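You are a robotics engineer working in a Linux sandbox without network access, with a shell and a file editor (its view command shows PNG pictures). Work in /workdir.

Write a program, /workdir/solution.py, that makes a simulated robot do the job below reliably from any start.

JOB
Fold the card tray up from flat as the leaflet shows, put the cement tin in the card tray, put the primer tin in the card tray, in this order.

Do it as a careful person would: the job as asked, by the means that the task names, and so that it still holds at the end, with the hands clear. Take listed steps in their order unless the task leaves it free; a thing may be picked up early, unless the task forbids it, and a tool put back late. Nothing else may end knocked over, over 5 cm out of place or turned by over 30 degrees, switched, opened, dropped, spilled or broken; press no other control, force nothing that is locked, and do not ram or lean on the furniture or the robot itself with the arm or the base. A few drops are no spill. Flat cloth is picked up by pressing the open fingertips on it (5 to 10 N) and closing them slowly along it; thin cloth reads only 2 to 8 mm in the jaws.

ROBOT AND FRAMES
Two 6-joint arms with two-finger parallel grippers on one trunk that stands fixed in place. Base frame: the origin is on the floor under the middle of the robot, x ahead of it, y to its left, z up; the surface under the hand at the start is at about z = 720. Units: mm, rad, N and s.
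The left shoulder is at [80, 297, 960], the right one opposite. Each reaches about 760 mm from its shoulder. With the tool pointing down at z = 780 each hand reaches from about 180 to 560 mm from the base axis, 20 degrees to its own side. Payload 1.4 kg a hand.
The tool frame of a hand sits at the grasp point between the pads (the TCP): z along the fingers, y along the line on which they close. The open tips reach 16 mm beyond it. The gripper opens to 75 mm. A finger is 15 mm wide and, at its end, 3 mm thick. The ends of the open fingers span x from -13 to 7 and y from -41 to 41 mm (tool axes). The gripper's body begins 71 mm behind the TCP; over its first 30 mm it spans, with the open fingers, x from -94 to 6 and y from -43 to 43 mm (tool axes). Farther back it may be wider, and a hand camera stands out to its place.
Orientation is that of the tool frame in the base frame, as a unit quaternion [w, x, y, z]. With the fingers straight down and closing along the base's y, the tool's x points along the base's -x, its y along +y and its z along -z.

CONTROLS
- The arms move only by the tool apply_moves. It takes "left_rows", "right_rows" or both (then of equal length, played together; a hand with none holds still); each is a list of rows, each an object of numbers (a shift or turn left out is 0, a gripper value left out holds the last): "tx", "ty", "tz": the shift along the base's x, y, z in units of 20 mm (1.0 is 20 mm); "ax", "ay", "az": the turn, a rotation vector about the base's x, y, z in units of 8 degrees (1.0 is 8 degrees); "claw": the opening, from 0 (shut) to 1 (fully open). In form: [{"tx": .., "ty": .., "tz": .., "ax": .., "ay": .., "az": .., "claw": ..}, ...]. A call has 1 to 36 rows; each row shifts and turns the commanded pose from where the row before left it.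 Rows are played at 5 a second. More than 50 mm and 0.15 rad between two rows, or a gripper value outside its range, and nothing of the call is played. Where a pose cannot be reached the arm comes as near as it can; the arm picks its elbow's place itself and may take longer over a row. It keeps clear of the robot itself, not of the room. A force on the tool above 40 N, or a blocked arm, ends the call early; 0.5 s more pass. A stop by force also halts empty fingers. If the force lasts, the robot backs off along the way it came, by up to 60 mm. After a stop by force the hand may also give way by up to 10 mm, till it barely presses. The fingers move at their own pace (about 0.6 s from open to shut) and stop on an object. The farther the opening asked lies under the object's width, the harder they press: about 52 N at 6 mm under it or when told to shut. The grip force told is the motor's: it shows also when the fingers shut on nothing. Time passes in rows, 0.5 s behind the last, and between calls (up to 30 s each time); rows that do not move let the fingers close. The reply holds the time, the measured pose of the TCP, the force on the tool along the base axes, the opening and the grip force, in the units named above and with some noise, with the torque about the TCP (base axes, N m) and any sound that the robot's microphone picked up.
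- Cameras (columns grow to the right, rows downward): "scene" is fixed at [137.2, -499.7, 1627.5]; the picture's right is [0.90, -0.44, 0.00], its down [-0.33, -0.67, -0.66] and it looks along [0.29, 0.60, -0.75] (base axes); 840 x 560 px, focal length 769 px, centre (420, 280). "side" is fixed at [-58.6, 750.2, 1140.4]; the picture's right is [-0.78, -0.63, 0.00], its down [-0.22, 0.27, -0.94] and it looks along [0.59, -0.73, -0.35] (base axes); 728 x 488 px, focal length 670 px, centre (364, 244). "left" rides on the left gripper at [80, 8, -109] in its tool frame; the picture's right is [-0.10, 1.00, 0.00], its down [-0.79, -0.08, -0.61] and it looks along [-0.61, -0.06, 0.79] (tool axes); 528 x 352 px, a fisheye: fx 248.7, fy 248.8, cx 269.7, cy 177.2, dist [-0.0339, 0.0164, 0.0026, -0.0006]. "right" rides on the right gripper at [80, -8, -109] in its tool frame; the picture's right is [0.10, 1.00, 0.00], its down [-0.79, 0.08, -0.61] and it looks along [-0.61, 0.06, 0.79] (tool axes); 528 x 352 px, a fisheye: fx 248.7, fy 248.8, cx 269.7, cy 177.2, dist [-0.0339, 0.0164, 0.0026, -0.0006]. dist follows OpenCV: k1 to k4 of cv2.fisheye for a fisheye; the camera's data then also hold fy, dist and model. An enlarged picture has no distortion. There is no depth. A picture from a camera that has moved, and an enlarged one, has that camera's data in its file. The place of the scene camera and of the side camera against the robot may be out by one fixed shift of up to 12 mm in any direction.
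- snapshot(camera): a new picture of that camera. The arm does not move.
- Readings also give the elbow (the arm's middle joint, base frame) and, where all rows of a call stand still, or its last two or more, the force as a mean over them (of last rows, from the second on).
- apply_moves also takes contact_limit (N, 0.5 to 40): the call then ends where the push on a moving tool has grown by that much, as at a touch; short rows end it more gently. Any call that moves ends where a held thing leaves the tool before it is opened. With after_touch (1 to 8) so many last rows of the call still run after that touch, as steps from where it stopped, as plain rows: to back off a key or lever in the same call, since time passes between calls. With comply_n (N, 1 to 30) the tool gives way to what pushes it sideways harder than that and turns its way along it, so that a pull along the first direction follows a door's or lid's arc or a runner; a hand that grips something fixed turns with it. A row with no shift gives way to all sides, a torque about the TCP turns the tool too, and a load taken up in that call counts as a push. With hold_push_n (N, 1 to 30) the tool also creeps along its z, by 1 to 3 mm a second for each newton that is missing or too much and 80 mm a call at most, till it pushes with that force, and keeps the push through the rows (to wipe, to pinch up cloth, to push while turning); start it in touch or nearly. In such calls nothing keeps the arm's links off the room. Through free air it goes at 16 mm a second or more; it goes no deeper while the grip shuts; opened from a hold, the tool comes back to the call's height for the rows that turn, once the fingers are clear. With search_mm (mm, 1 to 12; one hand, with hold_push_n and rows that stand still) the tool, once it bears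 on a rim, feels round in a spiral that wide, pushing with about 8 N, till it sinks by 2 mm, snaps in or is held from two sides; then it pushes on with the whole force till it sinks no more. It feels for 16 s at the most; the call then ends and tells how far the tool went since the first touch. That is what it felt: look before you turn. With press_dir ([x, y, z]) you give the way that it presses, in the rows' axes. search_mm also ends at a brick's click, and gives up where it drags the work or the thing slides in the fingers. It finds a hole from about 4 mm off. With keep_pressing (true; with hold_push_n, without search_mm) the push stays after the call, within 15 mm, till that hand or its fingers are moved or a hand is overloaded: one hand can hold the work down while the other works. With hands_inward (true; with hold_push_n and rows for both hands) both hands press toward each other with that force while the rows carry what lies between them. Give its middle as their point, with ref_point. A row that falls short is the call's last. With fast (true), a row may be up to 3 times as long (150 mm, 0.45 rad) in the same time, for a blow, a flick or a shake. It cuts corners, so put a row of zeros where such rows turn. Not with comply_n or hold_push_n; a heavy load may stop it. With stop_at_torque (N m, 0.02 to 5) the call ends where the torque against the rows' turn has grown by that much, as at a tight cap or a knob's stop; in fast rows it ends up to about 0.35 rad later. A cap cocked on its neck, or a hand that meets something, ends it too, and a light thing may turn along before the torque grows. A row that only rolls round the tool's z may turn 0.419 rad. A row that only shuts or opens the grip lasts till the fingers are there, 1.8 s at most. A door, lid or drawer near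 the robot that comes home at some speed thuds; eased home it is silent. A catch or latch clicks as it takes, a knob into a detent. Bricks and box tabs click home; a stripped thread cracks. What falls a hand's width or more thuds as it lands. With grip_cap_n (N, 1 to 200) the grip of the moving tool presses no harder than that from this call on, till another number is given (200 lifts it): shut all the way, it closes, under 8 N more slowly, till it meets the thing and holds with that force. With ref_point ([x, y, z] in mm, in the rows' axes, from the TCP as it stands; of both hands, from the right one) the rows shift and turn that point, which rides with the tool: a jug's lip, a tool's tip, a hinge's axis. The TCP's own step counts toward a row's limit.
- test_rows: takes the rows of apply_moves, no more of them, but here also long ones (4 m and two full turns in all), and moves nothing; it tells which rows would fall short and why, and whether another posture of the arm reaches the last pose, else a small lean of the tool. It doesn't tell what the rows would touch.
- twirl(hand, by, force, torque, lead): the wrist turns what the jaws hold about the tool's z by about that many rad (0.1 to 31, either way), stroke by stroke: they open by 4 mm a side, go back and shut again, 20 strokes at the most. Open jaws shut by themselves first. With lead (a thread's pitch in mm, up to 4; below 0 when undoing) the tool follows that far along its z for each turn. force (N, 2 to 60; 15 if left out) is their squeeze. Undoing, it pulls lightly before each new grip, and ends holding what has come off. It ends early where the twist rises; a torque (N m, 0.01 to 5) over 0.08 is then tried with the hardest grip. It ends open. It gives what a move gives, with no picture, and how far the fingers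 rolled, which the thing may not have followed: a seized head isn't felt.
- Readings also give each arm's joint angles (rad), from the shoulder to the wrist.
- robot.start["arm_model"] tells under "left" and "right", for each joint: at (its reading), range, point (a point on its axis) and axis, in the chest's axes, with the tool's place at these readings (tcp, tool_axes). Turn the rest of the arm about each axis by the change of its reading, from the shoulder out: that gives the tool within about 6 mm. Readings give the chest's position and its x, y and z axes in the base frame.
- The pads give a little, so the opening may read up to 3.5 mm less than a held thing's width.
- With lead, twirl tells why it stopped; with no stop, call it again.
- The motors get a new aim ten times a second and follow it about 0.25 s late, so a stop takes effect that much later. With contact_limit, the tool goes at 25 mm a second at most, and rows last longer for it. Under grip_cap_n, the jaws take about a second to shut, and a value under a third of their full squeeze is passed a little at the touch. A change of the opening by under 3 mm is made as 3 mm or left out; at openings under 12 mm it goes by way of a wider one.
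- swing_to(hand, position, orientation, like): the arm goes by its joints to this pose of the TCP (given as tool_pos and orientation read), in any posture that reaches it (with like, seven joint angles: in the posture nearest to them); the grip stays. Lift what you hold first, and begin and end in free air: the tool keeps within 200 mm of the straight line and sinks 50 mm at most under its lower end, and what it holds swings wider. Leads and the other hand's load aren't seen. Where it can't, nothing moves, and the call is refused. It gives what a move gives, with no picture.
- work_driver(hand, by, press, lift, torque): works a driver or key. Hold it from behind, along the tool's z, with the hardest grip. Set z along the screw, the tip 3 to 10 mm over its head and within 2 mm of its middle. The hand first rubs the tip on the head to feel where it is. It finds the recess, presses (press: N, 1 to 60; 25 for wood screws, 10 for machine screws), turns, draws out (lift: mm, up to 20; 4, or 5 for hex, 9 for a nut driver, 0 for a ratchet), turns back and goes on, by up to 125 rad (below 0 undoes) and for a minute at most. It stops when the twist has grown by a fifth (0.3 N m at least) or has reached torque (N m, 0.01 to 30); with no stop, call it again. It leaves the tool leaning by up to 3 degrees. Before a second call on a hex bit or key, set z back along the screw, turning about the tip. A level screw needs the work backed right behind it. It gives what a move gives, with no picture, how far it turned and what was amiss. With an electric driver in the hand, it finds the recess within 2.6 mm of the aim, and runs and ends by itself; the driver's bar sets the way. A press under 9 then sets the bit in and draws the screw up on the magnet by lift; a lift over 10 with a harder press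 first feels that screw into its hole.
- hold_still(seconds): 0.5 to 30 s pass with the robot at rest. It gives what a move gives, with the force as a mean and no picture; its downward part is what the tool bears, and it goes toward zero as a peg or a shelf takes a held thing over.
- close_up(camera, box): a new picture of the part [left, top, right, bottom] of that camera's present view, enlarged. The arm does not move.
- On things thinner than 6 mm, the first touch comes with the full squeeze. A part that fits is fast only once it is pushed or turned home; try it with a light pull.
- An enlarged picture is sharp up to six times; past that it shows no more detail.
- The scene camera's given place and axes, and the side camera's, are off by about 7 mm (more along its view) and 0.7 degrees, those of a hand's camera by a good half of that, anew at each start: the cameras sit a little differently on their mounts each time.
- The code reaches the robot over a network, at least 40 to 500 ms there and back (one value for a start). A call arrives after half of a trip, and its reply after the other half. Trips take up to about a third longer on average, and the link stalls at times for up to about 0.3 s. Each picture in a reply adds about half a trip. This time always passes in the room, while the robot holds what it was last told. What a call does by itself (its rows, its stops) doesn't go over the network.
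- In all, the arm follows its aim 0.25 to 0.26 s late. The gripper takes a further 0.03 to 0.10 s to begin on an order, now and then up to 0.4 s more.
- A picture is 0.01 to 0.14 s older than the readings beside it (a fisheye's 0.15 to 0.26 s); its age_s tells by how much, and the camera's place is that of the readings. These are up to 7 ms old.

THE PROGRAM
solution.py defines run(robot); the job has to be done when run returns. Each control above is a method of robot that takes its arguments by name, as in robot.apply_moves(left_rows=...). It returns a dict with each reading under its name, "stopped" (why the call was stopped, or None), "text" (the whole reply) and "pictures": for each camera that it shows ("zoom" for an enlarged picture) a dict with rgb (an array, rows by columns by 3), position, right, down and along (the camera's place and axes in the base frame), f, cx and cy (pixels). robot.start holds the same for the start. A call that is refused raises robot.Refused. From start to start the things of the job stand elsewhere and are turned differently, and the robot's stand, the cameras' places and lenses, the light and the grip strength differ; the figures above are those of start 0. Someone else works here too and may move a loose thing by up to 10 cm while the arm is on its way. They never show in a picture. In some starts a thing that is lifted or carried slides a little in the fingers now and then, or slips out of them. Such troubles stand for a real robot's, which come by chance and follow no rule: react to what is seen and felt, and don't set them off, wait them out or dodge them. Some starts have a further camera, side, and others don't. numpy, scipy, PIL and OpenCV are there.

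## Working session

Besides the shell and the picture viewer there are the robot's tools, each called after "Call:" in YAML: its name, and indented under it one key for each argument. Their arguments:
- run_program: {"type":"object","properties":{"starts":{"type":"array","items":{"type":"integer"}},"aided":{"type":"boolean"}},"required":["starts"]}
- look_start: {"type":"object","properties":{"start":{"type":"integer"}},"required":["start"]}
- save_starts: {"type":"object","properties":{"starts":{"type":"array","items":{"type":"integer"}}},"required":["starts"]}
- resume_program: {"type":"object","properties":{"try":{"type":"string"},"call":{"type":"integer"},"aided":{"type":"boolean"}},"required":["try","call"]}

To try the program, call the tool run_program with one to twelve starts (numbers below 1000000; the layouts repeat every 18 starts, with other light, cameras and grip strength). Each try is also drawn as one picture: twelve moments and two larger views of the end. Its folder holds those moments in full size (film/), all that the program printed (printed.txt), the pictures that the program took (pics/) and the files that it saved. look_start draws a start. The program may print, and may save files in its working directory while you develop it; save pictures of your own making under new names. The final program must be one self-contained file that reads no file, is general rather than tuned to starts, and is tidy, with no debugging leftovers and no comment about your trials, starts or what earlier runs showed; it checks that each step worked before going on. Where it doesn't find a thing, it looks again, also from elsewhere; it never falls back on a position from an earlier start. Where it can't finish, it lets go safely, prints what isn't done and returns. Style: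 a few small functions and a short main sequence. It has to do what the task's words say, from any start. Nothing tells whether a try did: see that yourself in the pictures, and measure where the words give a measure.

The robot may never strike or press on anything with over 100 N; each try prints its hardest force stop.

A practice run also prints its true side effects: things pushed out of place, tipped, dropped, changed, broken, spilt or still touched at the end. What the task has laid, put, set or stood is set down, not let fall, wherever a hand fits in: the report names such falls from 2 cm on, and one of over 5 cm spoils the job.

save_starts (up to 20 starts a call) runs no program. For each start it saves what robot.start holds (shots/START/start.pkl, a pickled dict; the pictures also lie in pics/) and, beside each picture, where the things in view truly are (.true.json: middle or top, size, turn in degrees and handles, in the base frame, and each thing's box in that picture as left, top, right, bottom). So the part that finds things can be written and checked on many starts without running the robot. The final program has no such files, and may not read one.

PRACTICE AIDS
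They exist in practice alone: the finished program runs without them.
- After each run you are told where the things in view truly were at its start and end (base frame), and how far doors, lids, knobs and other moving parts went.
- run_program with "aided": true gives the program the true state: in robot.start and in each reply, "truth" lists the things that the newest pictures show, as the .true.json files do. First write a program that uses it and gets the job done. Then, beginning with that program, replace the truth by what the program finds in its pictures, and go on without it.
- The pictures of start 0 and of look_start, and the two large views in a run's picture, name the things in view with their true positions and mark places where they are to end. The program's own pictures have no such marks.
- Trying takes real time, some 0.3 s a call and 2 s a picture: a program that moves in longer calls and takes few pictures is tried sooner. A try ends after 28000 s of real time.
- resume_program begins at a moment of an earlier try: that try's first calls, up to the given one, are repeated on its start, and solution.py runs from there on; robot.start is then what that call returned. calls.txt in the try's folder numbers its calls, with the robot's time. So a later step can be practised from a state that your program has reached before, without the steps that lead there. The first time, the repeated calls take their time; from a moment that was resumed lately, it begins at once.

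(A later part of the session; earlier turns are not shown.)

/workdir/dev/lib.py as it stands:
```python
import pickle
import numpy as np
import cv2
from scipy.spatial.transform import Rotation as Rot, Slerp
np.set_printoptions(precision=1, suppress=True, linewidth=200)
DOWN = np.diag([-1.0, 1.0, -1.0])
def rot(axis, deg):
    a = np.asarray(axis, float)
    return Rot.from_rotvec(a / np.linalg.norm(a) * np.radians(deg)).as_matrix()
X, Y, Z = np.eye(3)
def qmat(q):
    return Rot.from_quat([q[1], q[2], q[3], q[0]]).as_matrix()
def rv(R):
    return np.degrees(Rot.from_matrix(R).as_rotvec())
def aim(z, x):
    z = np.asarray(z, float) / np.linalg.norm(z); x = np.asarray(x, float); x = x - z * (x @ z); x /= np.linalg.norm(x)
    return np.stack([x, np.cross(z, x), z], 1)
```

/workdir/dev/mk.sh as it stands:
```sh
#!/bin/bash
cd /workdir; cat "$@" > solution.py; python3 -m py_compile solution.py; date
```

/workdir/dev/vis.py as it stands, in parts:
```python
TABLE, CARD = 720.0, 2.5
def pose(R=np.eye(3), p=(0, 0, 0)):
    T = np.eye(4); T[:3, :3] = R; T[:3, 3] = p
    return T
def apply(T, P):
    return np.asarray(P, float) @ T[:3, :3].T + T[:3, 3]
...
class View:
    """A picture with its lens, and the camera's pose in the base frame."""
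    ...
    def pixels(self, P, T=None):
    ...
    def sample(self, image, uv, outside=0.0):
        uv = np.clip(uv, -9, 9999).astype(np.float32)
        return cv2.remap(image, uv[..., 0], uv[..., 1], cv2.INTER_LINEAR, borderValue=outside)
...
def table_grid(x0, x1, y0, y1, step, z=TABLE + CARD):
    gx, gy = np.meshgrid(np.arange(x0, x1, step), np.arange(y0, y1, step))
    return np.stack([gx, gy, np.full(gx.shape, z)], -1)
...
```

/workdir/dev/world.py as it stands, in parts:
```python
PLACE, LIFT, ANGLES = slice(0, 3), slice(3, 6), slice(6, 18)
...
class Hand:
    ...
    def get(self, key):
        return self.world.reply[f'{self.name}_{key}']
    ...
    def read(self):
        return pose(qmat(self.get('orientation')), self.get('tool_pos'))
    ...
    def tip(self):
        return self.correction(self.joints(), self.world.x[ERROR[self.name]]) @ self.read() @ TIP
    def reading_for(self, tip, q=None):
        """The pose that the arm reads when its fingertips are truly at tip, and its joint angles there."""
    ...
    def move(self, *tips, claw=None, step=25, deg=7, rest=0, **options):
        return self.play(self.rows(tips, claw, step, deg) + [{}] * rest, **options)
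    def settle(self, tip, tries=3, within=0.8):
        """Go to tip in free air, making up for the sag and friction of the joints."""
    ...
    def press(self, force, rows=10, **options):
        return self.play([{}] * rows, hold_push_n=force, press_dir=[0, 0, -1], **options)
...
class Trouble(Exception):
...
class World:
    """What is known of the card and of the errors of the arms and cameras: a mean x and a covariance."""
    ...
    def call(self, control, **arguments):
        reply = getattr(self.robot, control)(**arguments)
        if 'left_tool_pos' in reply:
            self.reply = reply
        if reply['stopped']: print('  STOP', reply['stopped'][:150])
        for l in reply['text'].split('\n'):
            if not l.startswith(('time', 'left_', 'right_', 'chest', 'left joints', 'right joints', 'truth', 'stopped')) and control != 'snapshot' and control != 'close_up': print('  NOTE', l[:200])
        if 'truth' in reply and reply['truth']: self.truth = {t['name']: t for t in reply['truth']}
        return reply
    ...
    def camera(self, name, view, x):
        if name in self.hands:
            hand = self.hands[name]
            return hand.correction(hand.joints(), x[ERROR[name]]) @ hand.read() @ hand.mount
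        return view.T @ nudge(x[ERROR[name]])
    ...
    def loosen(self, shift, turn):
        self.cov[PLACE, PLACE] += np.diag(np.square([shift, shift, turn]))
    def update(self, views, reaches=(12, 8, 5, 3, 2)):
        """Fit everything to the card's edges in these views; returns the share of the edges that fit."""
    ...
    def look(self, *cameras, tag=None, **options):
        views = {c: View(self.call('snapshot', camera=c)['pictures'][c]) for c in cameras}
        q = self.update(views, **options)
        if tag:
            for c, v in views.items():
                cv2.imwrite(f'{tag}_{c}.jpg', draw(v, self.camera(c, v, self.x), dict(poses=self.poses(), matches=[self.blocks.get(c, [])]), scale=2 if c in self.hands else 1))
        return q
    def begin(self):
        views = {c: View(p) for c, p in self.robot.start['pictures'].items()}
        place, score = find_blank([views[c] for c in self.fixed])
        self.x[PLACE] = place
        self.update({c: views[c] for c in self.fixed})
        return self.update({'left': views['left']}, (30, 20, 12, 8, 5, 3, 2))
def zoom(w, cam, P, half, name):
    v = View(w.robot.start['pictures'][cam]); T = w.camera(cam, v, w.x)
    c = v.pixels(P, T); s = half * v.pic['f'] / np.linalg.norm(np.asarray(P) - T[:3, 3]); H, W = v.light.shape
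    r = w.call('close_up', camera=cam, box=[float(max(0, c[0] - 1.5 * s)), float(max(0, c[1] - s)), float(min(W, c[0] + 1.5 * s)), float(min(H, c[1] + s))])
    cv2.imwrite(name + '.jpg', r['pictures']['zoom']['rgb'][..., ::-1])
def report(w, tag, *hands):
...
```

View /workdir/start0/pics/000_scene.png

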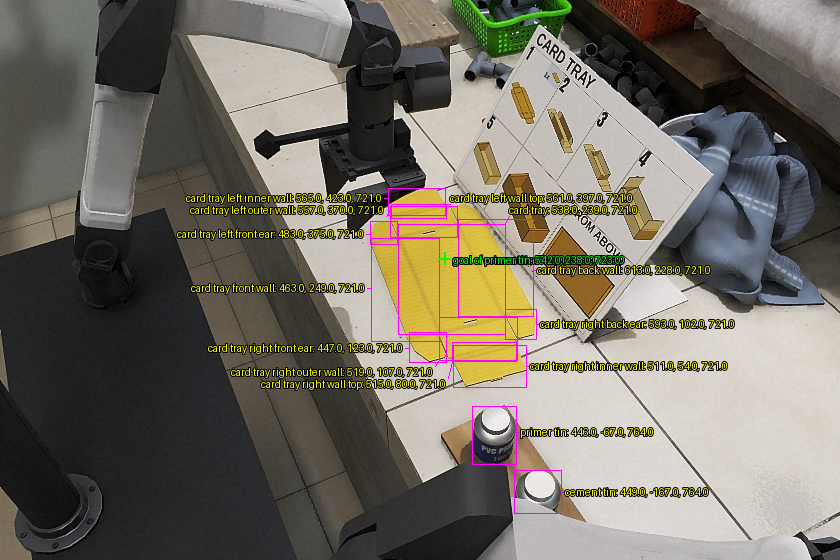

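View /workdir/start0/pics/000_side.png

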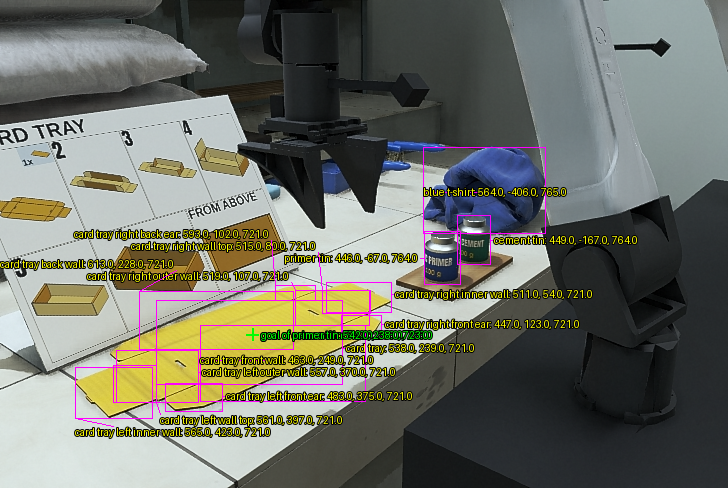

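```bash
cd /workdir; ls; ls runs; ls runs/011*; cat runs/011*/printed.txt | head -50; cat shots/0/pics/000_scene.true.json | head -c 5000; cat dev/m.py
```

```text
__pycache__
dev
pics
runs
shots
solution.py
start0
002_start8
003_start6
004_start6
005_start6
006_start6
007_start14
008_start17
009_start17
010_start6
011_start17
b_left.jpg
c0.jpg
c1.jpg
calls.txt
d0_12.jpg
d0_24.jpg
d0_32.jpg
d1_12.jpg
d1_20.jpg
d1_28.jpg
f0.jpg
f1.jpg
film
film.png
g0.jpg
g10.jpg
g25.jpg
g40.jpg
g55.jpg
pics
printed.txt
solution.py
wall -0.9781052648903654
pressed [421.0, 262.0, 721.0] -91.0 t0  | l [-0.4 68.  -0.5] z[ -1.  -2. -57.] F[-9.  3. 26.] o74.4
16.5
c0 [421.0, 262.0, 721.0] -91.0 t0  | l [-0.9 65.4 -0.5] z[ -1.  -3. -57.] F[-7.  3. 24.] o68.1
d0_12 [421.0, 262.0, 721.0] -91.0 t0 fw=18 | l [-0.6 64.3  7. ] z[ -2.  10. -56.] F[-7.  3. 21.] o67.1
d0_24 [421.0, 262.0, 721.0] -91.0 t0 fw=6 | l [-1.1 59.3 11.2] z[ -1.  21. -53.] F[ 2.  5. 16.] o53.8
d0_32 [420.0, 262.0, 721.0] -91.0 t0 fw=6 | l [-0.9 51.4 10.2] z[ -1.  27. -51.] F[ 6.  2. 15.] o34.3
f0 [420.0, 262.0, 721.0] -91.0 t0 fw=6 | l [-1.  67.3 21.1] z[ -1.  30. -49.] F[ 1.  1. 15.] o74.1
wall 6.280189092453117
pressed [420.0, 262.0, 721.0] -91.0 t0 fw=6 | l [-0.5 70.   1. ] z[ -1.  -2. -57.] F[-6.  2. 16.] o74.1
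11.0
c1 [420.0, 261.0, 721.0] -91.0 t0 fw=6 | l [-0.9 66.6  0.8] z[ -1.  -3. -57.] F[-5.  2. 15.] o64.2
d1_12 [421.0, 261.0, 721.0] -91.0 t0 fw=16 | l [-1.1 66.3  7.4] z[ -2.  10. -56.] F[-4.  3. 13.] o60.1
d1_20 [421.0, 261.0, 721.0] -91.0 t0 fw=8 | l [-1.3 60.8  9.2] z[ -1.  17. -55.] F[3. 2. 9.] o43.7
d1_28 [420.0, 261.0, 721.0] -91.0 t0 fw=8 | l [-1.2 57.8  9.8] z[ -1.  24. -52.] F[-1.  2. 11.] o30.7
f1 [421.0, 261.0, 721.0] -91.0 t0 fw=8 | l [-1.4 73.9 21.4] z[ -1.  27. -50.] F[3. 1. 9.] o74.4
wall 7.5661419535725605
g55 [429.0, 261.0, 721.0] -91.0 t0 fw=9 | l [-1.7 62.4  2.5] z[ -0.  -1. -57.] F[-2.  1.  7.] o56.4
g40 [434.0, 261.0, 721.0] -91.0 t0 fw=10 | l [-1.9 64.   2.9] z[ -1.  -0. -57.] F[-4.  1.  8.] o43.2
g25 [434.0, 261.0, 721.0] -91.0 t0 fw=10 | l [-1.9 64.   2.9] z[ -1.  -0. -57.] F[-3.  1.  9.] o43.2
g10 [434.0, 261.0, 721.0] -91.0 t0 fw=10 | l [-2.1 63.9  2.9] z[ -1.  -0. -57.] F[-2.  1.  9.] o43.2
g0 [434.0, 261.0, 721.0] -91.0 t0 fw=10 | l [-2.1 63.9  2.9] z[ -1.  -0. -57.] F[-2.  1.  8.] o43.2
{"time_s": 0.0, "things": [{"name": "card tray", "centre": [538.0, 239.0, 721.0], "size": [216.0, 103.0, 3.0], "yaw": -98.0, "tilt": 0, "foot_top_z": [720.0, 723.0], "box": [398, 224, 505, 334]}, {"name": "cement tin", "centre": [449.0, -167.0, 764.0], "size": [52.0, 52.0, 70.0], "yaw": 1.0, "tilt": 0, "foot_top_z": [729.0, 799.0], "box": [514, 470, 561, 513]}, {"name": "card tray inside", "top": [542.0, 238.0, 723.0], "size": [172.0, 76.0], "yaw": -98.0}, {"name": "primer tin", "centre": [446.0, -67.0, 764.0], "size": [52.0, 52.0, 70.0], "yaw": 1.0, "tilt": 0, "foot_top_z": [729.0, 799.0], "box": [472, 406, 516, 464]}, {"name": "card tray front wall", "centre": [463.0, 249.0, 721.0], "moves": "turns", "axis": [0.14, 0.99, 0.0], "pivot": [487.0, 246.0, 721.0],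 "now": -0.0, "shut_open": [90.0, 0.0], "box": [371, 238, 439, 341]}, {"name": "card tray right front ear", "centre": [447.0, 123.0, 721.0], "handles": [[448.0, 106.0, 721.0]], "moves": "turns", "axis": [-0.99, 0.14, 0.0], "pivot": [448.0, 146.0, 721.0], "now": 0.0, "shut_open": [90.0, 0.0], "box": [409, 332, 446, 362]}, {"name": "blue t-shirt", "centre": [564.0, -406.0, 765.0], "corners": [[644.0, -311.0, 725.0], [518.0, -288.0, 730.0], [476.0, -491.0, 788.0], [659.0, -509.0, 735.0]], "top_z": 861.0, "own_corners": [[663.0, -450.0, 722.0], [630.0, -431.0, 721.0], [660.0, -366.0, 750.0], [661.0, -381.0, 724.0]], "lies_open": 0.12, "neck": [505.0, -384.0, 798.0]}, {"name": "card tray left front ear", "centre": [483.0, 375.0, 721.0], "handles": [[489.0, 392.0, 721.0]], "moves": "turns", "axis": [0.99, -0.14, 0.0], "pivot": [477.0, 353.0, 721.0], "now": 0.0, "shut_open": [90.0, 0.0], "box": [370, 221, 397, 244]}, {"name": "card tray right outer wall", "centre": [519.0, 107.0, 721.0], "moves": "turns", "axis": [-0.99, 0.14, 0.0], "pivot": [523.0, 131.0, 721.0], "now": 0.0, "shut_open": [90.0, 0.0], "box": [439, 317, 517, 360]}, {"name": "card tray right wall top", "centre": [515.0, 80.0, 721.0], "moves": "turns", "axis": [-0.99, 0.14, 0.0], "pivot": [516.0, 84.0, 721.0], "now": -0.0, "shut_open": [90.0, 0.0], "box": [452, 342, 516, 361]}, {"name": "card tray left outer wall", "centre": [557.0, 370.0, 721.0], "moves": "turns", "axis": [0.99, -0.14, 0.0], "pivot": [553.0, 346.0, 721.0], "now": 0.0, "shut_open": [90.0, 0.0], "box": [390, 206, 457, 237]}, {"name": "card tray right inner wall", "centre": [511.0, 54.0, 721.0], "handles": [[509.0, 38.0, 721.0]], "moves": "turns", "axis": [-0.99, 0.14, 0.0], "pivot": [515.0, 77.0, 721.0], "now": -0.0, "shut_open": [90.0, 0.0], "box":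 [453, 345, 526, 387]}, {"name": "card tray back wall", "centre": [613.0, 228.0, 721.0], "moves": "turns", "axis": [-0.14, -0.99, 0.0], "pivot": [589.0, 231.0, 721.0], "now": -0.0, "shut_open": [90.0, 0.0], "box": [458, 219, 533, 316]}, {"name": "card tray left wall top", "centre": [561.0, 397.0, 721.0], "moves": "turns", "axis": [0.99, -0.14, 0.0], "pivot": [560.0, 393.0, 721.0], "now": -0.0, "shut_open": [90.0, 0.0], "box": [391, 204, 446, 218]}, {"name": "card tray right back ear", "centre": [593.0, 102.0, 721.0], "handles": [[587.0, 86.0, 721.0]], "moves": "turns", "axis": [-0.99, 0.14, 0.0], "pivot": [599.0, 124.0, 721.0], "now": 0.0, "shut_open": [90.0, 0.0], "box": [505, 309, 536, 339]}, {"name": "card tray left inner wall", "centre": [565.0, 423.0, 721.0], "handles": [[567.0, 439.0, 721.0]], "moves": "turns", "axis": [0.99, -0.14, 0.0], "pivot": [561.0, 400.0, 721.0], "now": -0.0, "shut_open": [90.0, 0.0], "box": [388, 188, 445, 215]}]}#!/usr/bin/env python3
"""montage: m.py out cols width files..."""
import sys
from PIL import Image, ImageDraw
out, cols, w = sys.argv[1], int(sys.argv[2]), int(sys.argv[3]); fs = sys.argv[4:]
h = w * 2 // 3
im = Image.new('RGB', (w * cols, h * ((len(fs) + cols - 1) // cols)))
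for i, f in enumerate(fs):
    a = Image.open(f).convert('RGB'); s = min(w / a.width, h / a.height)
    a = a.resize((int(a.width * s), int(a.height * s)), Image.LANCZOS)
    ImageDraw.Draw(a).text((3, 3), f.split('/')[-1][:-4], fill=(255, 0, 255))
    im.paste(a, ((i % cols) * w, (i // cols) * h))
im.save(out)
```

```bash
cd /workdir; cat dev/rect.py; cat dev/t_flat.py; python3 dev/m.py /tmp/a.png 4 480 $(for i in 0 1 2 3 4 5 6 7 8 9 10 11; do ls shots/$i/pics/*scene.png; done); python3 dev/m.py /tmp/b.png 4 480 $(for i in 0 1 2 3 4 5 6 7 8 9 10 11; do ls shots/$i/pics/*left.png; done); ls shots/*/pics/*side.png | wc -l
```

```text
import json, numpy as np, cv2
cam=json.load(open('runs/002_start8/pics/004_zoom.json')); im=cv2.imread('runs/002_start8/a_tab.png')
yaw=np.radians(112); c=np.array([448,215,722.7]); U=np.array([np.cos(yaw),np.sin(yaw),0]); V=np.array([-np.sin(yaw),np.cos(yaw),0])
S=6
vs=np.arange(-110,110,1/S); us=np.arange(80,230,1/S)
P=c+us[:,None,None]*U+vs[None,:,None]*V-np.array(cam['position'])
x=P@cam['right']/(P@cam['along'])*cam['f']+cam['cx']; y=P@cam['down']/(P@cam['along'])*cam['f']+cam['cy']
o=cv2.remap(im,x.astype('f4'),y.astype('f4'),cv2.INTER_CUBIC)
for u in range(80,230,10):
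    cv2.line(o,(0,(u-80)*S),(o.shape[1],(u-80)*S),(255,0,0),1); cv2.putText(o,str(u),(0,(u-80)*S-2),0,.45,(255,255,255))
for v in range(-110,110,10):
    cv2.line(o,((v+110)*S,0),((v+110)*S,o.shape[0]),(255,0,0),1); cv2.putText(o,str(v),((v+110)*S+2,12),0,.45,(255,255,255))
cv2.imwrite('dev/t.png',o)
# pivots in tray axes, averaged over starts
acc={}
for s in range(18):
    T={}
    for cn in ['scene','left','right','side']:
        for t in json.load(open(f'shots/{s}/pics/000_{cn}.true.json'))['things']: T.setdefault(t['name'],t)
    c=np.array(T['card tray']['centre'][:2]); 
    a=np.array(T['card tray right wall top']['pivot'][:2] if 'card tray right wall top' in T else c)-c
    if 'card tray left wall top' not in T or not a.any(): continue
    U=np.array(T['card tray right wall top']['pivot'][:2])-np.array(T['card tray left wall top']['pivot'][:2]); U/=np.linalg.norm(U); V=np.array([-U[1],U[0]])
    for n,t in T.items():
        for k in ('centre','pivot'):
            if n.startswith('card tray ') and k in t:
                d=np.array(t[k][:2])-c; acc.setdefault((n.replace('left','').replace('right','').replace('front','').replace('back','').replace('  ',' ').replace('  ',' '),k),[]).append([abs(d@U),abs(d@V),t[k][2]])
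for k,v in acc.items(): print(k,np.round(np.mean(v,0),2),len(v))
exec(open('dev/lib0.py').read()); exec(open('dev/vis.py').read())
import json,time
ims=[]
for s in range(18):
    st=pickle.load(open(f'shots/{s}/start.pkl','rb'))
    tr={t['name']:t for c in ('scene','left','side') for t in json.load(open(f'shots/{s}/pics/000_{c}.true.json'))['things']}['card tray']
    true=np.r_[tr['centre'][:2],tr['yaw']%180]
    t0=time.time()
    vs={c:View(st['pictures'][c]) for c in ('scene','side','left')}
    pl,sc=find_blank([vs['scene'],vs['left']]); t1=time.time()
    line=f'{s} rough {pl-true} {sc:.2f} '
    for c in ('scene','side'):
        f=fit_card([vs[c]],pl,{},[30,30,10],{},[[3,3,3,.3,.3,.3]]); line+=f" {c} {f['place']-true} {f['good']}/{f['seen']} {f['rms']:.2f}"
    v=vs['left']; f=fit_card([v],true,{},[0,0,0],{},[[10,10,10,4,4,4]],(20,12,8,5,3,2))
    D=f['cams'][0]@np.linalg.inv(v.T); p=np.array(st['left_tool_pos'])
    print(line,'| hand dp',apply(D,p)-p,'dR',rv(D[:3,:3]),f"{f['good']}/{f['seen']} {f['rms']:.2f}  t {t1-t0:.1f} {time.time()-t1:.1f}")
    if s in (0,3,5,12): ims.append(draw(v,f['cams'][0],f,scale=2)[150:600,100:950])
cv2.imwrite('dev/t.png',np.vstack([np.hstack(ims[:2]),np.hstack(ims[2:])]))
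18
```

View /tmp/a.png

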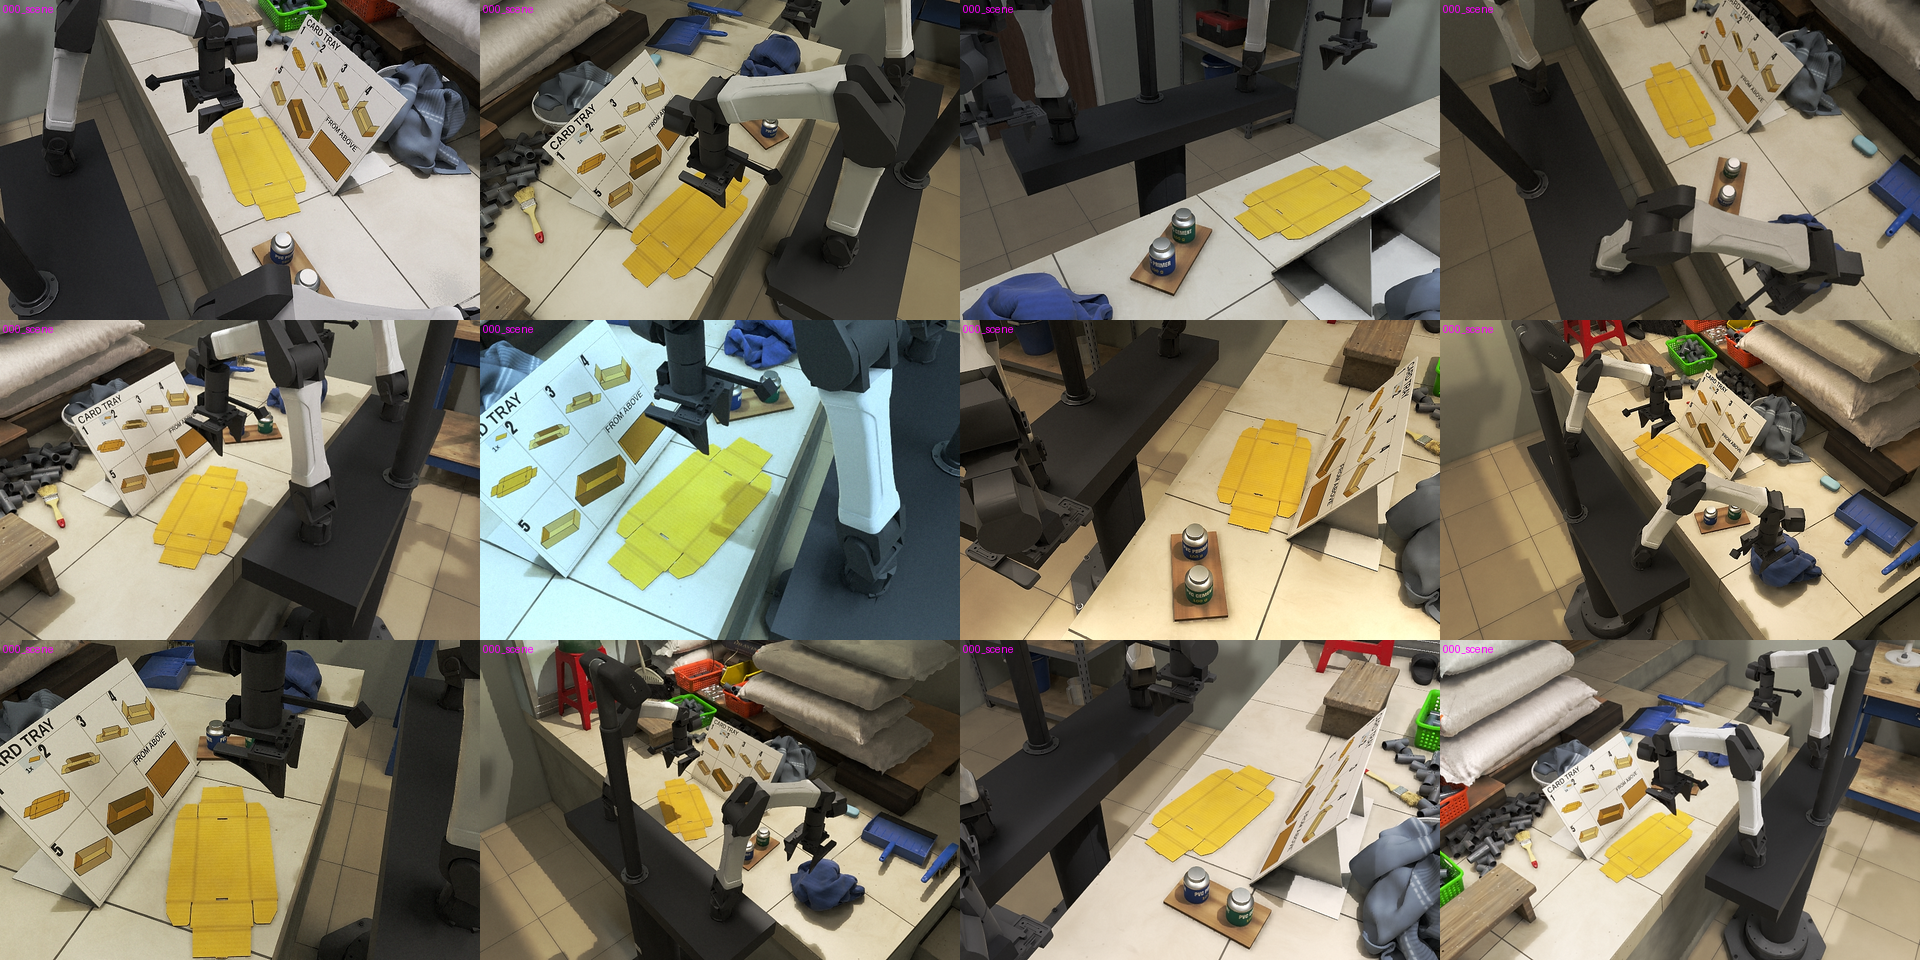

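View /tmp/b.png

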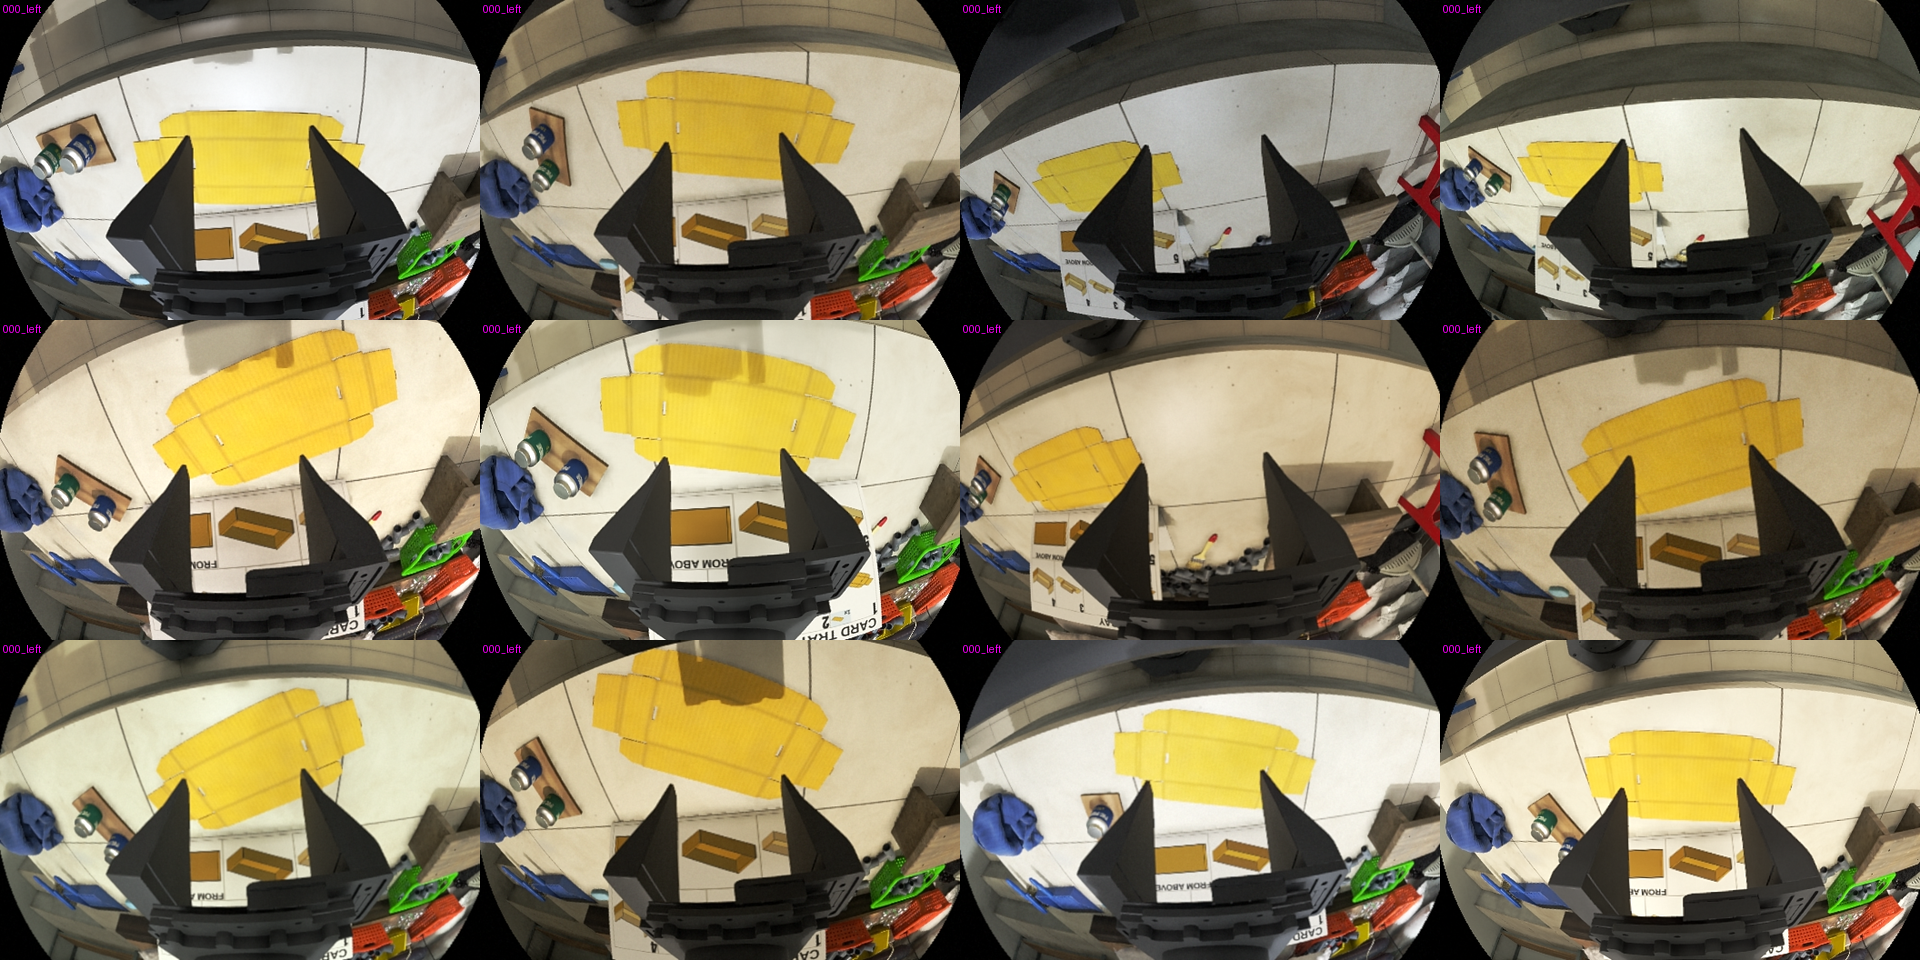

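```bash
cd /workdir; cat >> dev/vis.py <<'EOF'
def find_edge(view, T, near):
    """The counter's front edge before the point near: a frame on it, with x into the counter, and the edge's contrast."""
    best = (-np.inf, None)
    for turn in np.arange(-8, 8.1, 0.25):
        frame = pose(rot(Z, turn), (near[0], near[1], TABLE))
        grid = table_grid(-300, -60, -180, 181, 1.0, 0)[::10]
        light = np.log(view.sample(view.light, view.pixels(apply(frame, grid), T), np.nan) + 10)
        step = np.nan_to_num(light[:, 6:] - light[:, :-6]) + np.nan_to_num(light[:, 4:-2] - light[:, 2:-4])
        score = np.percentile(step, 35, axis=0)
        if score.max() > best[0]:
            best = (score.max(), frame @ pose(p=(grid[0, score.argmax() + 3, 0], 0, 0)))
    return best[1], best[0]
EOF
cat > dev/t_edge.py <<'EOF'
for f in ('lib','kin','vis','world'): exec(open(f'dev/{f}.py').read())
import json,time
class R: pass
for s in range(18):
    r=R(); r.start=pickle.load(open(f'shots/{s}/start.pkl','rb'))
    tr={t['name']:t for c in ('scene','left','side') for t in json.load(open(f'shots/{s}/pics/000_{c}.true.json'))['things']}
    t0=time.time(); w=World(r); q=w.begin(); v=View(r.start['pictures']['left'])
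    E,sc=find_edge(v,w.camera('left',v,w.x),w.x[:2])
    print(s,w.x[:3],w.x[:2]-tr['card tray']['centre'][:2],'edge',E[:2,3],rv(E[:3,:3])[2].round(1),round(sc,2),'true edge',(E[0,3]-(w.x[0]-tr['card tray']['centre'][0])).round(1),'shirt',tr['blue t-shirt']['centre'][0],tr['cement tin']['centre'][:2],tr['primer tin']['centre'][:2],round(time.time()-t0,1))
EOF
python3 dev/t_edge.py
```

```text
0 [534.4 236.9  81.8] [-3.6 -2.1] edge [341.4 236.9] 0.0 1.23 true edge 345.0 shirt 564.0 [449.0, -167.0] [446.0, -67.0] 0.7
1 [433.9 330.1  78.6] [ 6.9 10.1] edge [301.9 330.7] -0.2 0.65 true edge 295.0 shirt 513.0 [460.0, -123.0] [371.0, -77.0] 0.7
2 [477.  179.6  89.6] [ 7.  -3.4] edge [301.  180.4] -0.2 1.0 true edge 294.0 shirt 513.0 [418.0, -167.0] [472.0, -251.0] 0.7
3 [520.7 168.5  84.3] [ 5.7 -6.5] edge [349.7 167. ] 0.5 0.98 true edge 344.0 shirt 563.0 [521.0, -180.0] [453.0, -254.0] 0.7
4 [415.9 231.4 106.3] [9.9 4.4] edge [275.9 231.4] 0.0 0.03 true edge 266.0 shirt 464.0 [454.0, -227.0] [530.0, -161.0] 0.7
5 [393.5 181.5  74.4] [ 0.5 -7.5] edge [262.5 182.6] -0.5 0.05 true edge 262.0 shirt 463.0 [367.0, -176.0] [444.0, -112.0] 0.6
6 [444.2  89.2  95.8] [0.2 3.2] edge [244.2  91. ] -0.5 0.82 true edge 244.0 shirt 463.0 [438.0, -319.0] [389.0, -232.0] 0.6
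7 [469.8 183.1 103.5] [4.8 5.1] edge [299.8 183.1] 0.0 0.93 true edge 295.0 shirt 513.0 [504.0, -233.0] [408.0, -203.0] 0.7
8 [450.2 212.5 111.5] [ 2.2 -2.5] edge [297.2 213.9] -0.5 0.74 true edge 295.0 shirt 513.0 [503.0, -155.0] [597.0, -121.0] 0.7
9 [393.2 290.1  64.4] [ 6.2 -1.9] edge [268.8 302.1] -5.5 0.01 true edge 262.6 shirt 464.0 [475.0, -94.0] [375.0, -104.0] 0.6
10 [389.  122.1  75.2] [ 6.  -5.9] edge [251.  122.7] -0.2 0.98 true edge 245.0 shirt 463.0 [565.0, -157.0] [466.0, -148.0] 0.7
11 [467.5 313.   80.9] [1.5 2. ] edge [286.5 312.2] 0.2 0.52 true edge 285.0 shirt 514.0 [520.0, -46.0] [614.0, -14.0] 0.6
12 [485.3 283.1  98.5] [2.3 0.1] edge [297.3 283.1] 0.0 0.6 true edge 295.0 shirt 513.0 [483.0, -102.0] [526.0, -12.0] 0.7
13 [445.6 277.3  85.8] [3.6 4.3] edge [250.6 275.6] 0.5 0.47 true edge 247.0 shirt 463.0 [483.0, -54.0] [573.0, -97.0] 0.7
14 [392.  117.1  69.5] [15.  -3.9] edge [290.7 129.1] -6.7 0.01 true edge 275.7 shirt 463.0 [530.0, -112.0] [432.0, -128.0] 0.6
15 [385.8 390.4 105.9] [3.8 6.4] edge [248.8 389.8] 0.2 0.59 true edge 245.0 shirt 463.0 [346.0, -28.0] [445.0, -45.0] 0.7Traceback (most recent call last):
  File "/workdir/dev/t_edge.py", line 9, in <module>
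    print(s,w.x[:3],w.x[:2]-tr['card tray']['centre'][:2],'edge',E[:2,3],rv(E[:3,:3])[2].round(1),round(sc,2),'true edge',(E[0,3]-(w.x[0]-tr['card tray']['centre'][0])).round(1),'shirt',tr['blue t-shirt']['centre'][0],tr['cement tin']['centre'][:2],tr['primer tin']['centre'][:2],round(time.time()-t0,1))
                                                                                                                                                                                          ~~^^^^^^^^^^^^^^^^
KeyError: 'blue t-shirt'
```

```bash
cd /workdir
cat > dev/act.py <<'EOF'
def between(A, B, f):
    """The pose a share f of the way from A to B."""
    R = Rot.from_rotvec(np.radians(rv(B[:3, :3] @ A[:3, :3].T)) * f).as_matrix() @ A[:3, :3]
    return pose(R, A[:3, 3] + f * (B[:3, 3] - A[:3, 3]))
def up(T, h):
    return pose(p=(0, 0, h)) @ T
def flat(x, y, turn):
    return pose(rot(Z, turn), (x, y, TABLE))
def reachable(hand, tips):
    q = None
    for T in tips:
        q = hand.reading_for(T, q)[1]
        if q is None: return False
    return True
def drag(w, hand, goal, spots):
    """Slide the card to the frame goal with the open fingertips pressed on it."""
    start = w.frame()
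    for spot in spots:
        if reachable(hand, [between(start, goal, f) @ spot for f in np.linspace(0, 1, 5)] + [up(start @ spot, 60), up(goal @ spot, 60)]): break
    else: raise Trouble('no spot')
    hand.move(up(start @ spot, 60), claw=75, rest=2); w.look(hand.name)
    start = w.frame()
    hand.settle(up(start @ spot, 6), tries=2)
    hand.press(8)
    held = np.linalg.inv(start) @ hand.tip()
    hand.move(*[between(start, goal, f) @ held for f in np.linspace(0, 1, 7)[1:]], step=12, deg=4, rest=1, hold_push_n=8, press_dir=[0, 0, -1])
    for _ in range(2):
        hand.move(goal @ held, step=4, deg=2, rest=1, hold_push_n=8, press_dir=[0, 0, -1])
    now = hand.tip() @ np.linalg.inv(held)
    hand.move(up(hand.tip(), 70), rest=2)
    w.x[PLACE] = *now[:2, 3], w.x[2] + rv(now[:3, :3] @ start[:3, :3].T)[2]
    w.loosen(6, 3); w.look(hand.name, tag='drag')
EOF
cat > dev/e9.py <<'EOF'
def run(robot):
    w = World(robot); w.begin(); L = w.hands['left']
    F = lambda u, v, h, R: w.frame() @ pose(R, (u, v, h))
    W = ('wall', 1)
    def see(tag):
        zoom(w, 'side', apply(w.frame(), (0, 60, 20)), 90, tag); report(w, tag, L)
    L.move(pose(DOWN, (290, 260, 900)), rest=2)
    v = View(w.call('snapshot', camera='left')['pictures']['left']); w.update({'left': v})
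    E, sc = find_edge(v, w.camera('left', v, w.x), w.x[:2]); print('edge', E[:3, 3], sc, w.x[:3])
    goal = flat(E[0, 3] + 60, 270, 90)
    drag(w, L, goal, [pose(aim(-Z, Y), (0, v, 0)) for v in (0, 30, 60)]); print(w.x[:3]); see('a')
    def straddle(theta, o, s=-5, side=1, h=0):
        R = aim((0, -np.sin(np.radians(theta)), -np.cos(np.radians(theta))), side * X)
        n = np.array([0, np.cos(np.radians(theta)), -np.sin(np.radians(theta))])
        return w.frame() @ pose(R, np.array([0, 51.5 + s, CARD + h]) + n * o / 2)
    L.move(straddle(30, 65, h=40), claw=65, rest=2); w.look('left', tag='b')
    L.settle(straddle(30, 65, h=4)); L.press(15); see('c')
    L.aim = L.reading_for(straddle(30, 65))[0]
    for o in (58, 52, 47):
        L.move(straddle(30, o), claw=o, rest=1, grip_cap_n=20)
    see('d')
    for th in (20, 10, 0, -10, -20):
        L.move(straddle(th, 47), deg=3.5, rest=1); see('e%d' % th)
    L.move(straddle(-20, 65, h=25), claw=65, rest=2); see('f')
EOF
dev/mk.sh dev/lib.py dev/kin.py dev/vis.py dev/world.py dev/act.py dev/e9.py
```

```text
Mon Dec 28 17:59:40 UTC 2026
```

Call:
run_program:
  starts: [17]
  aided: true

```text
start 17: the program crashed; ended at 23 s after 13 calls; force stops 0; side effects: none; picture: runs/012_start17/film.png
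truly, at the start (base frame, mm): card tray middle [421.0, 262.0, 721.0], turned -91.0 degrees; cement tin middle [475.0, -132.0, 764.0], turned 69.0 degrees; card tray inside top [425.0, 262.0, 723.0], turned -91.0 degrees; primer tin middle [382.0, -96.0, 764.0], turned 69.0 degrees; blue t-shirt middle [463.0, -406.0, 765.0], its own corners (two of the hem, then the upper outer ends) [[563.0, -450.0, 722.0], [530.0, -431.0, 721.0], [560.0, -366.0, 750.0], [560.0, -381.0, 724.0]], the middle of its top edge [405.0, -384.0, 798.0], 12% lying open; card tray front wall middle [345.0, 263.0, 721.0], turned to -0.0 degrees (shut 90.0, open 0.0); card tray right front ear middle [345.0, 136.0, 721.0], turned to 0.0 degrees (shut 90.0, open 0.0); card tray right outer wall middle [419.0, 129.0, 721.0], turned to 0.0 degrees (shut 90.0, open 0.0); card tray right wall top middle [418.0, 102.0, 721.0], turned to -0.0 degrees (shut 90.0, open 0.0); card tray left front ear middle [349.0, 390.0, 721.0], turned to 0.0 degrees (shut 90.0, open 0.0); card tray right inner wall middle [418.0, 75.0, 721.0], turned to -0.0 degrees (shut 90.0, open 0.0); card tray back wall middle [497.0, 260.0, 721.0], turned to -0.0 degrees (shut 90.0, open 0.0); card tray right back ear middle [493.0, 133.0, 721.0], turned to 0.0 degrees (shut 90.0, open 0.0); card tray left outer wall middle [423.0, 394.0, 721.0], turned to 0.0 degrees (shut 90.0, open 0.0); card tray left wall top middle [424.0, 421.0, 721.0], turned to -0.0 degrees (shut 90.0, open 0.0); card tray left back ear middle [497.0, 387.0, 721.0], turned to 0.0 degrees (shut 90.0, open 0.0)
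truly, at the end (base frame, mm): card tray middle [287.0, 266.0, 721.0], turned -89.0 degrees; cement tin middle [475.0, -132.0, 764.0], turned 69.0 degrees; card tray inside top [291.0, 266.0, 723.0], turned -89.0 degrees; primer tin middle [382.0, -96.0, 764.0], turned 69.0 degrees; card tray front wall middle [212.0, 265.0, 722.0], turned to 0.1 degrees (shut 90.0, open 0.0); card tray back wall middle [363.0, 268.0, 722.0], turned to 0.0 degrees (shut 90.0, open 0.0); card tray left front ear middle [211.0, 392.0, 722.0], turned to 0.0 degrees (shut 90.0, open 0.0); card tray left outer wall middle [285.0, 399.0, 722.0], turned to 0.0 degrees (shut 90.0, open 0.0); card tray right front ear middle [216.0, 138.0, 722.0], turned to 0.0 degrees (shut 90.0, open 0.0); card tray right outer wall middle [290.0, 134.0, 722.0], turned to 0.1 degrees (shut 90.0, open 0.0); card tray left wall top middle [284.0, 426.0, 722.0], turned to -0.0 degrees (shut 90.0, open 0.0); card tray left back ear middle [359.0, 395.0, 722.0], turned to 0.0 degrees (shut 90.0, open 0.0); card tray right wall top middle [290.0, 106.0, 722.0], turned to -0.0 degrees (shut 90.0, open 0.0); card tray right back ear middle [364.0, 141.0, 722.0], turned to 0.0 degrees (shut 90.0, open 0.0); blue t-shirt middle [463.0, -406.0, 765.0], its own corners (two of the hem, then the upper outer ends) [[563.0, -450.0, 722.0], [530.0, -431.0, 721.0], [560.0, -366.0, 750.0], [560.0, -381.0, 724.0]], the middle of its top edge [405.0, -384.0, 798.0], 12% lying open; card tray left inner wall middle [284.0, 453.0, 722.0], turned to -0.0 degrees (shut 90.0, open 0.0)
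truly, parts that move: card tray front wall turns from 90 (shut) to 0 (open) degrees: -0 at the start, -0 to 0.1 on the way, 0.1 at the end; card tray right front ear turns from 90 (shut) to 0 (open) degrees: 0 at the start, 0 to 0 on the way, 0 at the end; card tray right outer wall turns from 90 (shut) to 0 (open) degrees: 0 at the start, 0 to 0.1 on the way, 0.1 at the end; card tray right wall top turns from 90 (shut) to 0 (open) degrees: -0 at the start, -0 to -0 on the way, -0 at the end; card tray left front ear turns from 90 (shut) to 0 (open) degrees: 0 at the start, 0 to 0 on the way, 0 at the end; card tray right inner wall turns from 90 (shut) to 0 (open) degrees: -0 at the start, -0 to -0 on the way, -0 at the end; card tray back wall turns from 90 (shut) to 0 (open) degrees: -0 at the start, -0 to -0 on the way, 0 at the end; card tray right back ear turns from 90 (shut) to 0 (open) degrees: 0 at the start, 0 to 0 on the way, 0 at the end
edge [253.4 266.1 720. ] 0.43733194 [428.4 266.8  89. ]
[270.2 271.1  90.7]
a [287.0, 266.0, 721.0] -89.0 t0  | l [ 2.8 18.4 63.7] z[  0.  12. -56.] F[ 0.  1. -0.] o74.9
Traceback (most recent call last):
  File "solution.py", line 491, in run
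    L.move(straddle(30, 65, h=40), claw=65, rest=2); w.look('left', tag='b')
    ~~~~~~^^^^^^^^^^^^^^^^^^^^^^^^^^^^^^^^^^^^^^^^^
  File "solution.py", line 325, in move
    return self.play(self.rows(tips, claw, step, deg) + [{}] * rest, **options)
                     ~~~~~~~~~^^^^^^^^^^^^^^^^^^^^^^^
  File "solution.py", line 308, in rows
    raise Trouble(f'the {self.name} hand cannot reach {tip[:3, 3].round()}')
<run_path>.Trouble: the left hand cannot reach [196. 270. 746.]
```

```bash
cd /workdir; cat runs/012*/calls.txt | cut -c1-250; python3 dev/m.py /tmp/a.png 2 800 runs/012*/drag_left.jpg runs/012*/a.jpg
```

```text
1 2.2 s apply_moves
2 2.3 s snapshot
3 5.1 s apply_moves
4 5.2 s snapshot
5 7.4 s apply_moves
6 8.3 s apply_moves
7 10.9 s apply_moves
8 14.1 s apply_moves
9 19.1 s apply_moves
10 21.3 s apply_moves
11 22.9 s apply_moves
12 23.0 s snapshot
13 23.3 s close_up
```

View /tmp/a.png

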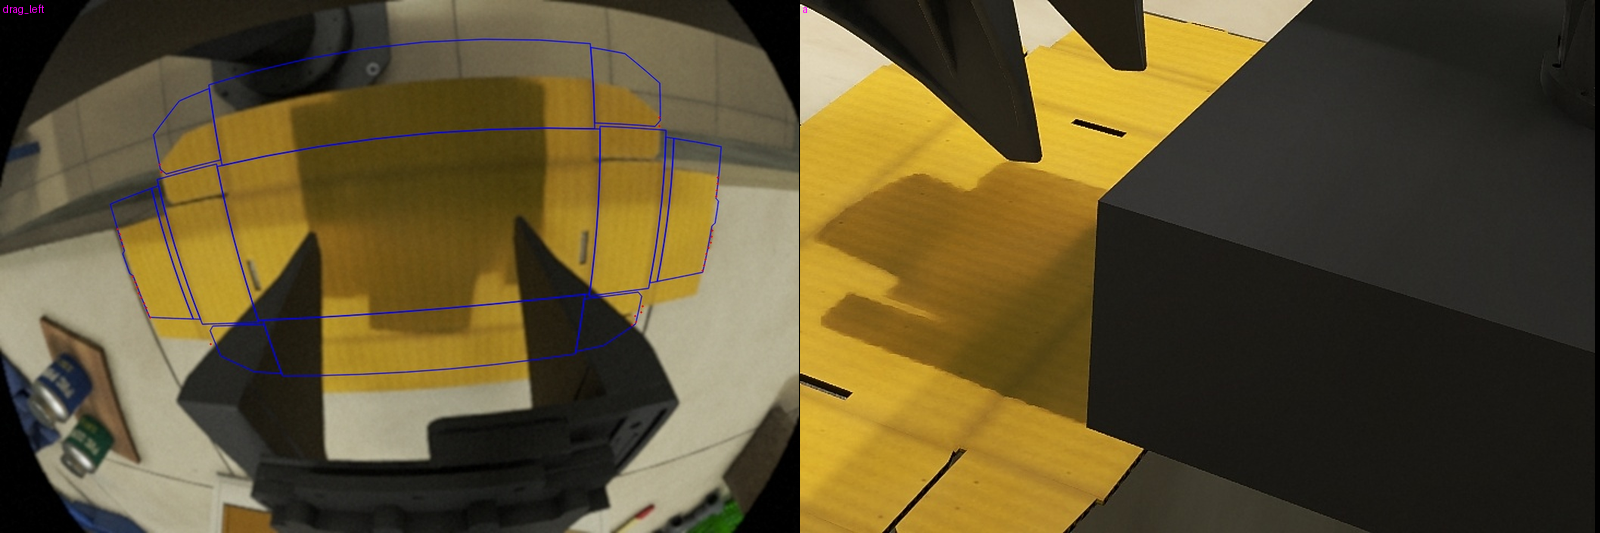

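```bash
cd /workdir; python3 - <<'EOF'
s=open('dev/world.py').read()
s=s.replace("""        if reply['stopped']: print('  STOP'""","""        self.n = getattr(self, 'n', 0) + 1
        if control not in ('snapshot', 'close_up'):
            with open('log.txt', 'a') as f:
                for h in ('left', 'right'):
                    if h + '_rows' in arguments:
                        rows = arguments[h + '_rows']
                        d = np.sum([[r.get(k, 0) for k in ('tx', 'ty', 'tz', 'ax', 'ay', 'az')] for r in rows], 0) * [20, 20, 20, 8, 8, 8]
                        t = self.hands[h].tip()
                        print(self.n, h[0], len(rows), d, [round(r['claw'] * 75) for r in rows if 'claw' in r], {k[:6]: v for k, v in arguments.items() if 'rows' not in k and k != 'press_dir'}, '->', t[:3, 3], (t[:3, 2] * 57.3).round(), 'F', np.round(reply[h + '_wrist_force']), 'o', reply[h + '_opening'], reply[h + '_gripper_force'], (reply['stopped'] or '')[:60], file=f)
        if reply['stopped']: print('  STOP'""")
open('dev/world.py','w').write(s)
EOF
dev/mk.sh dev/lib.py dev/kin.py dev/vis.py dev/world.py dev/act.py dev/e9.py
```

```text
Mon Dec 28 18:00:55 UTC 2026
```

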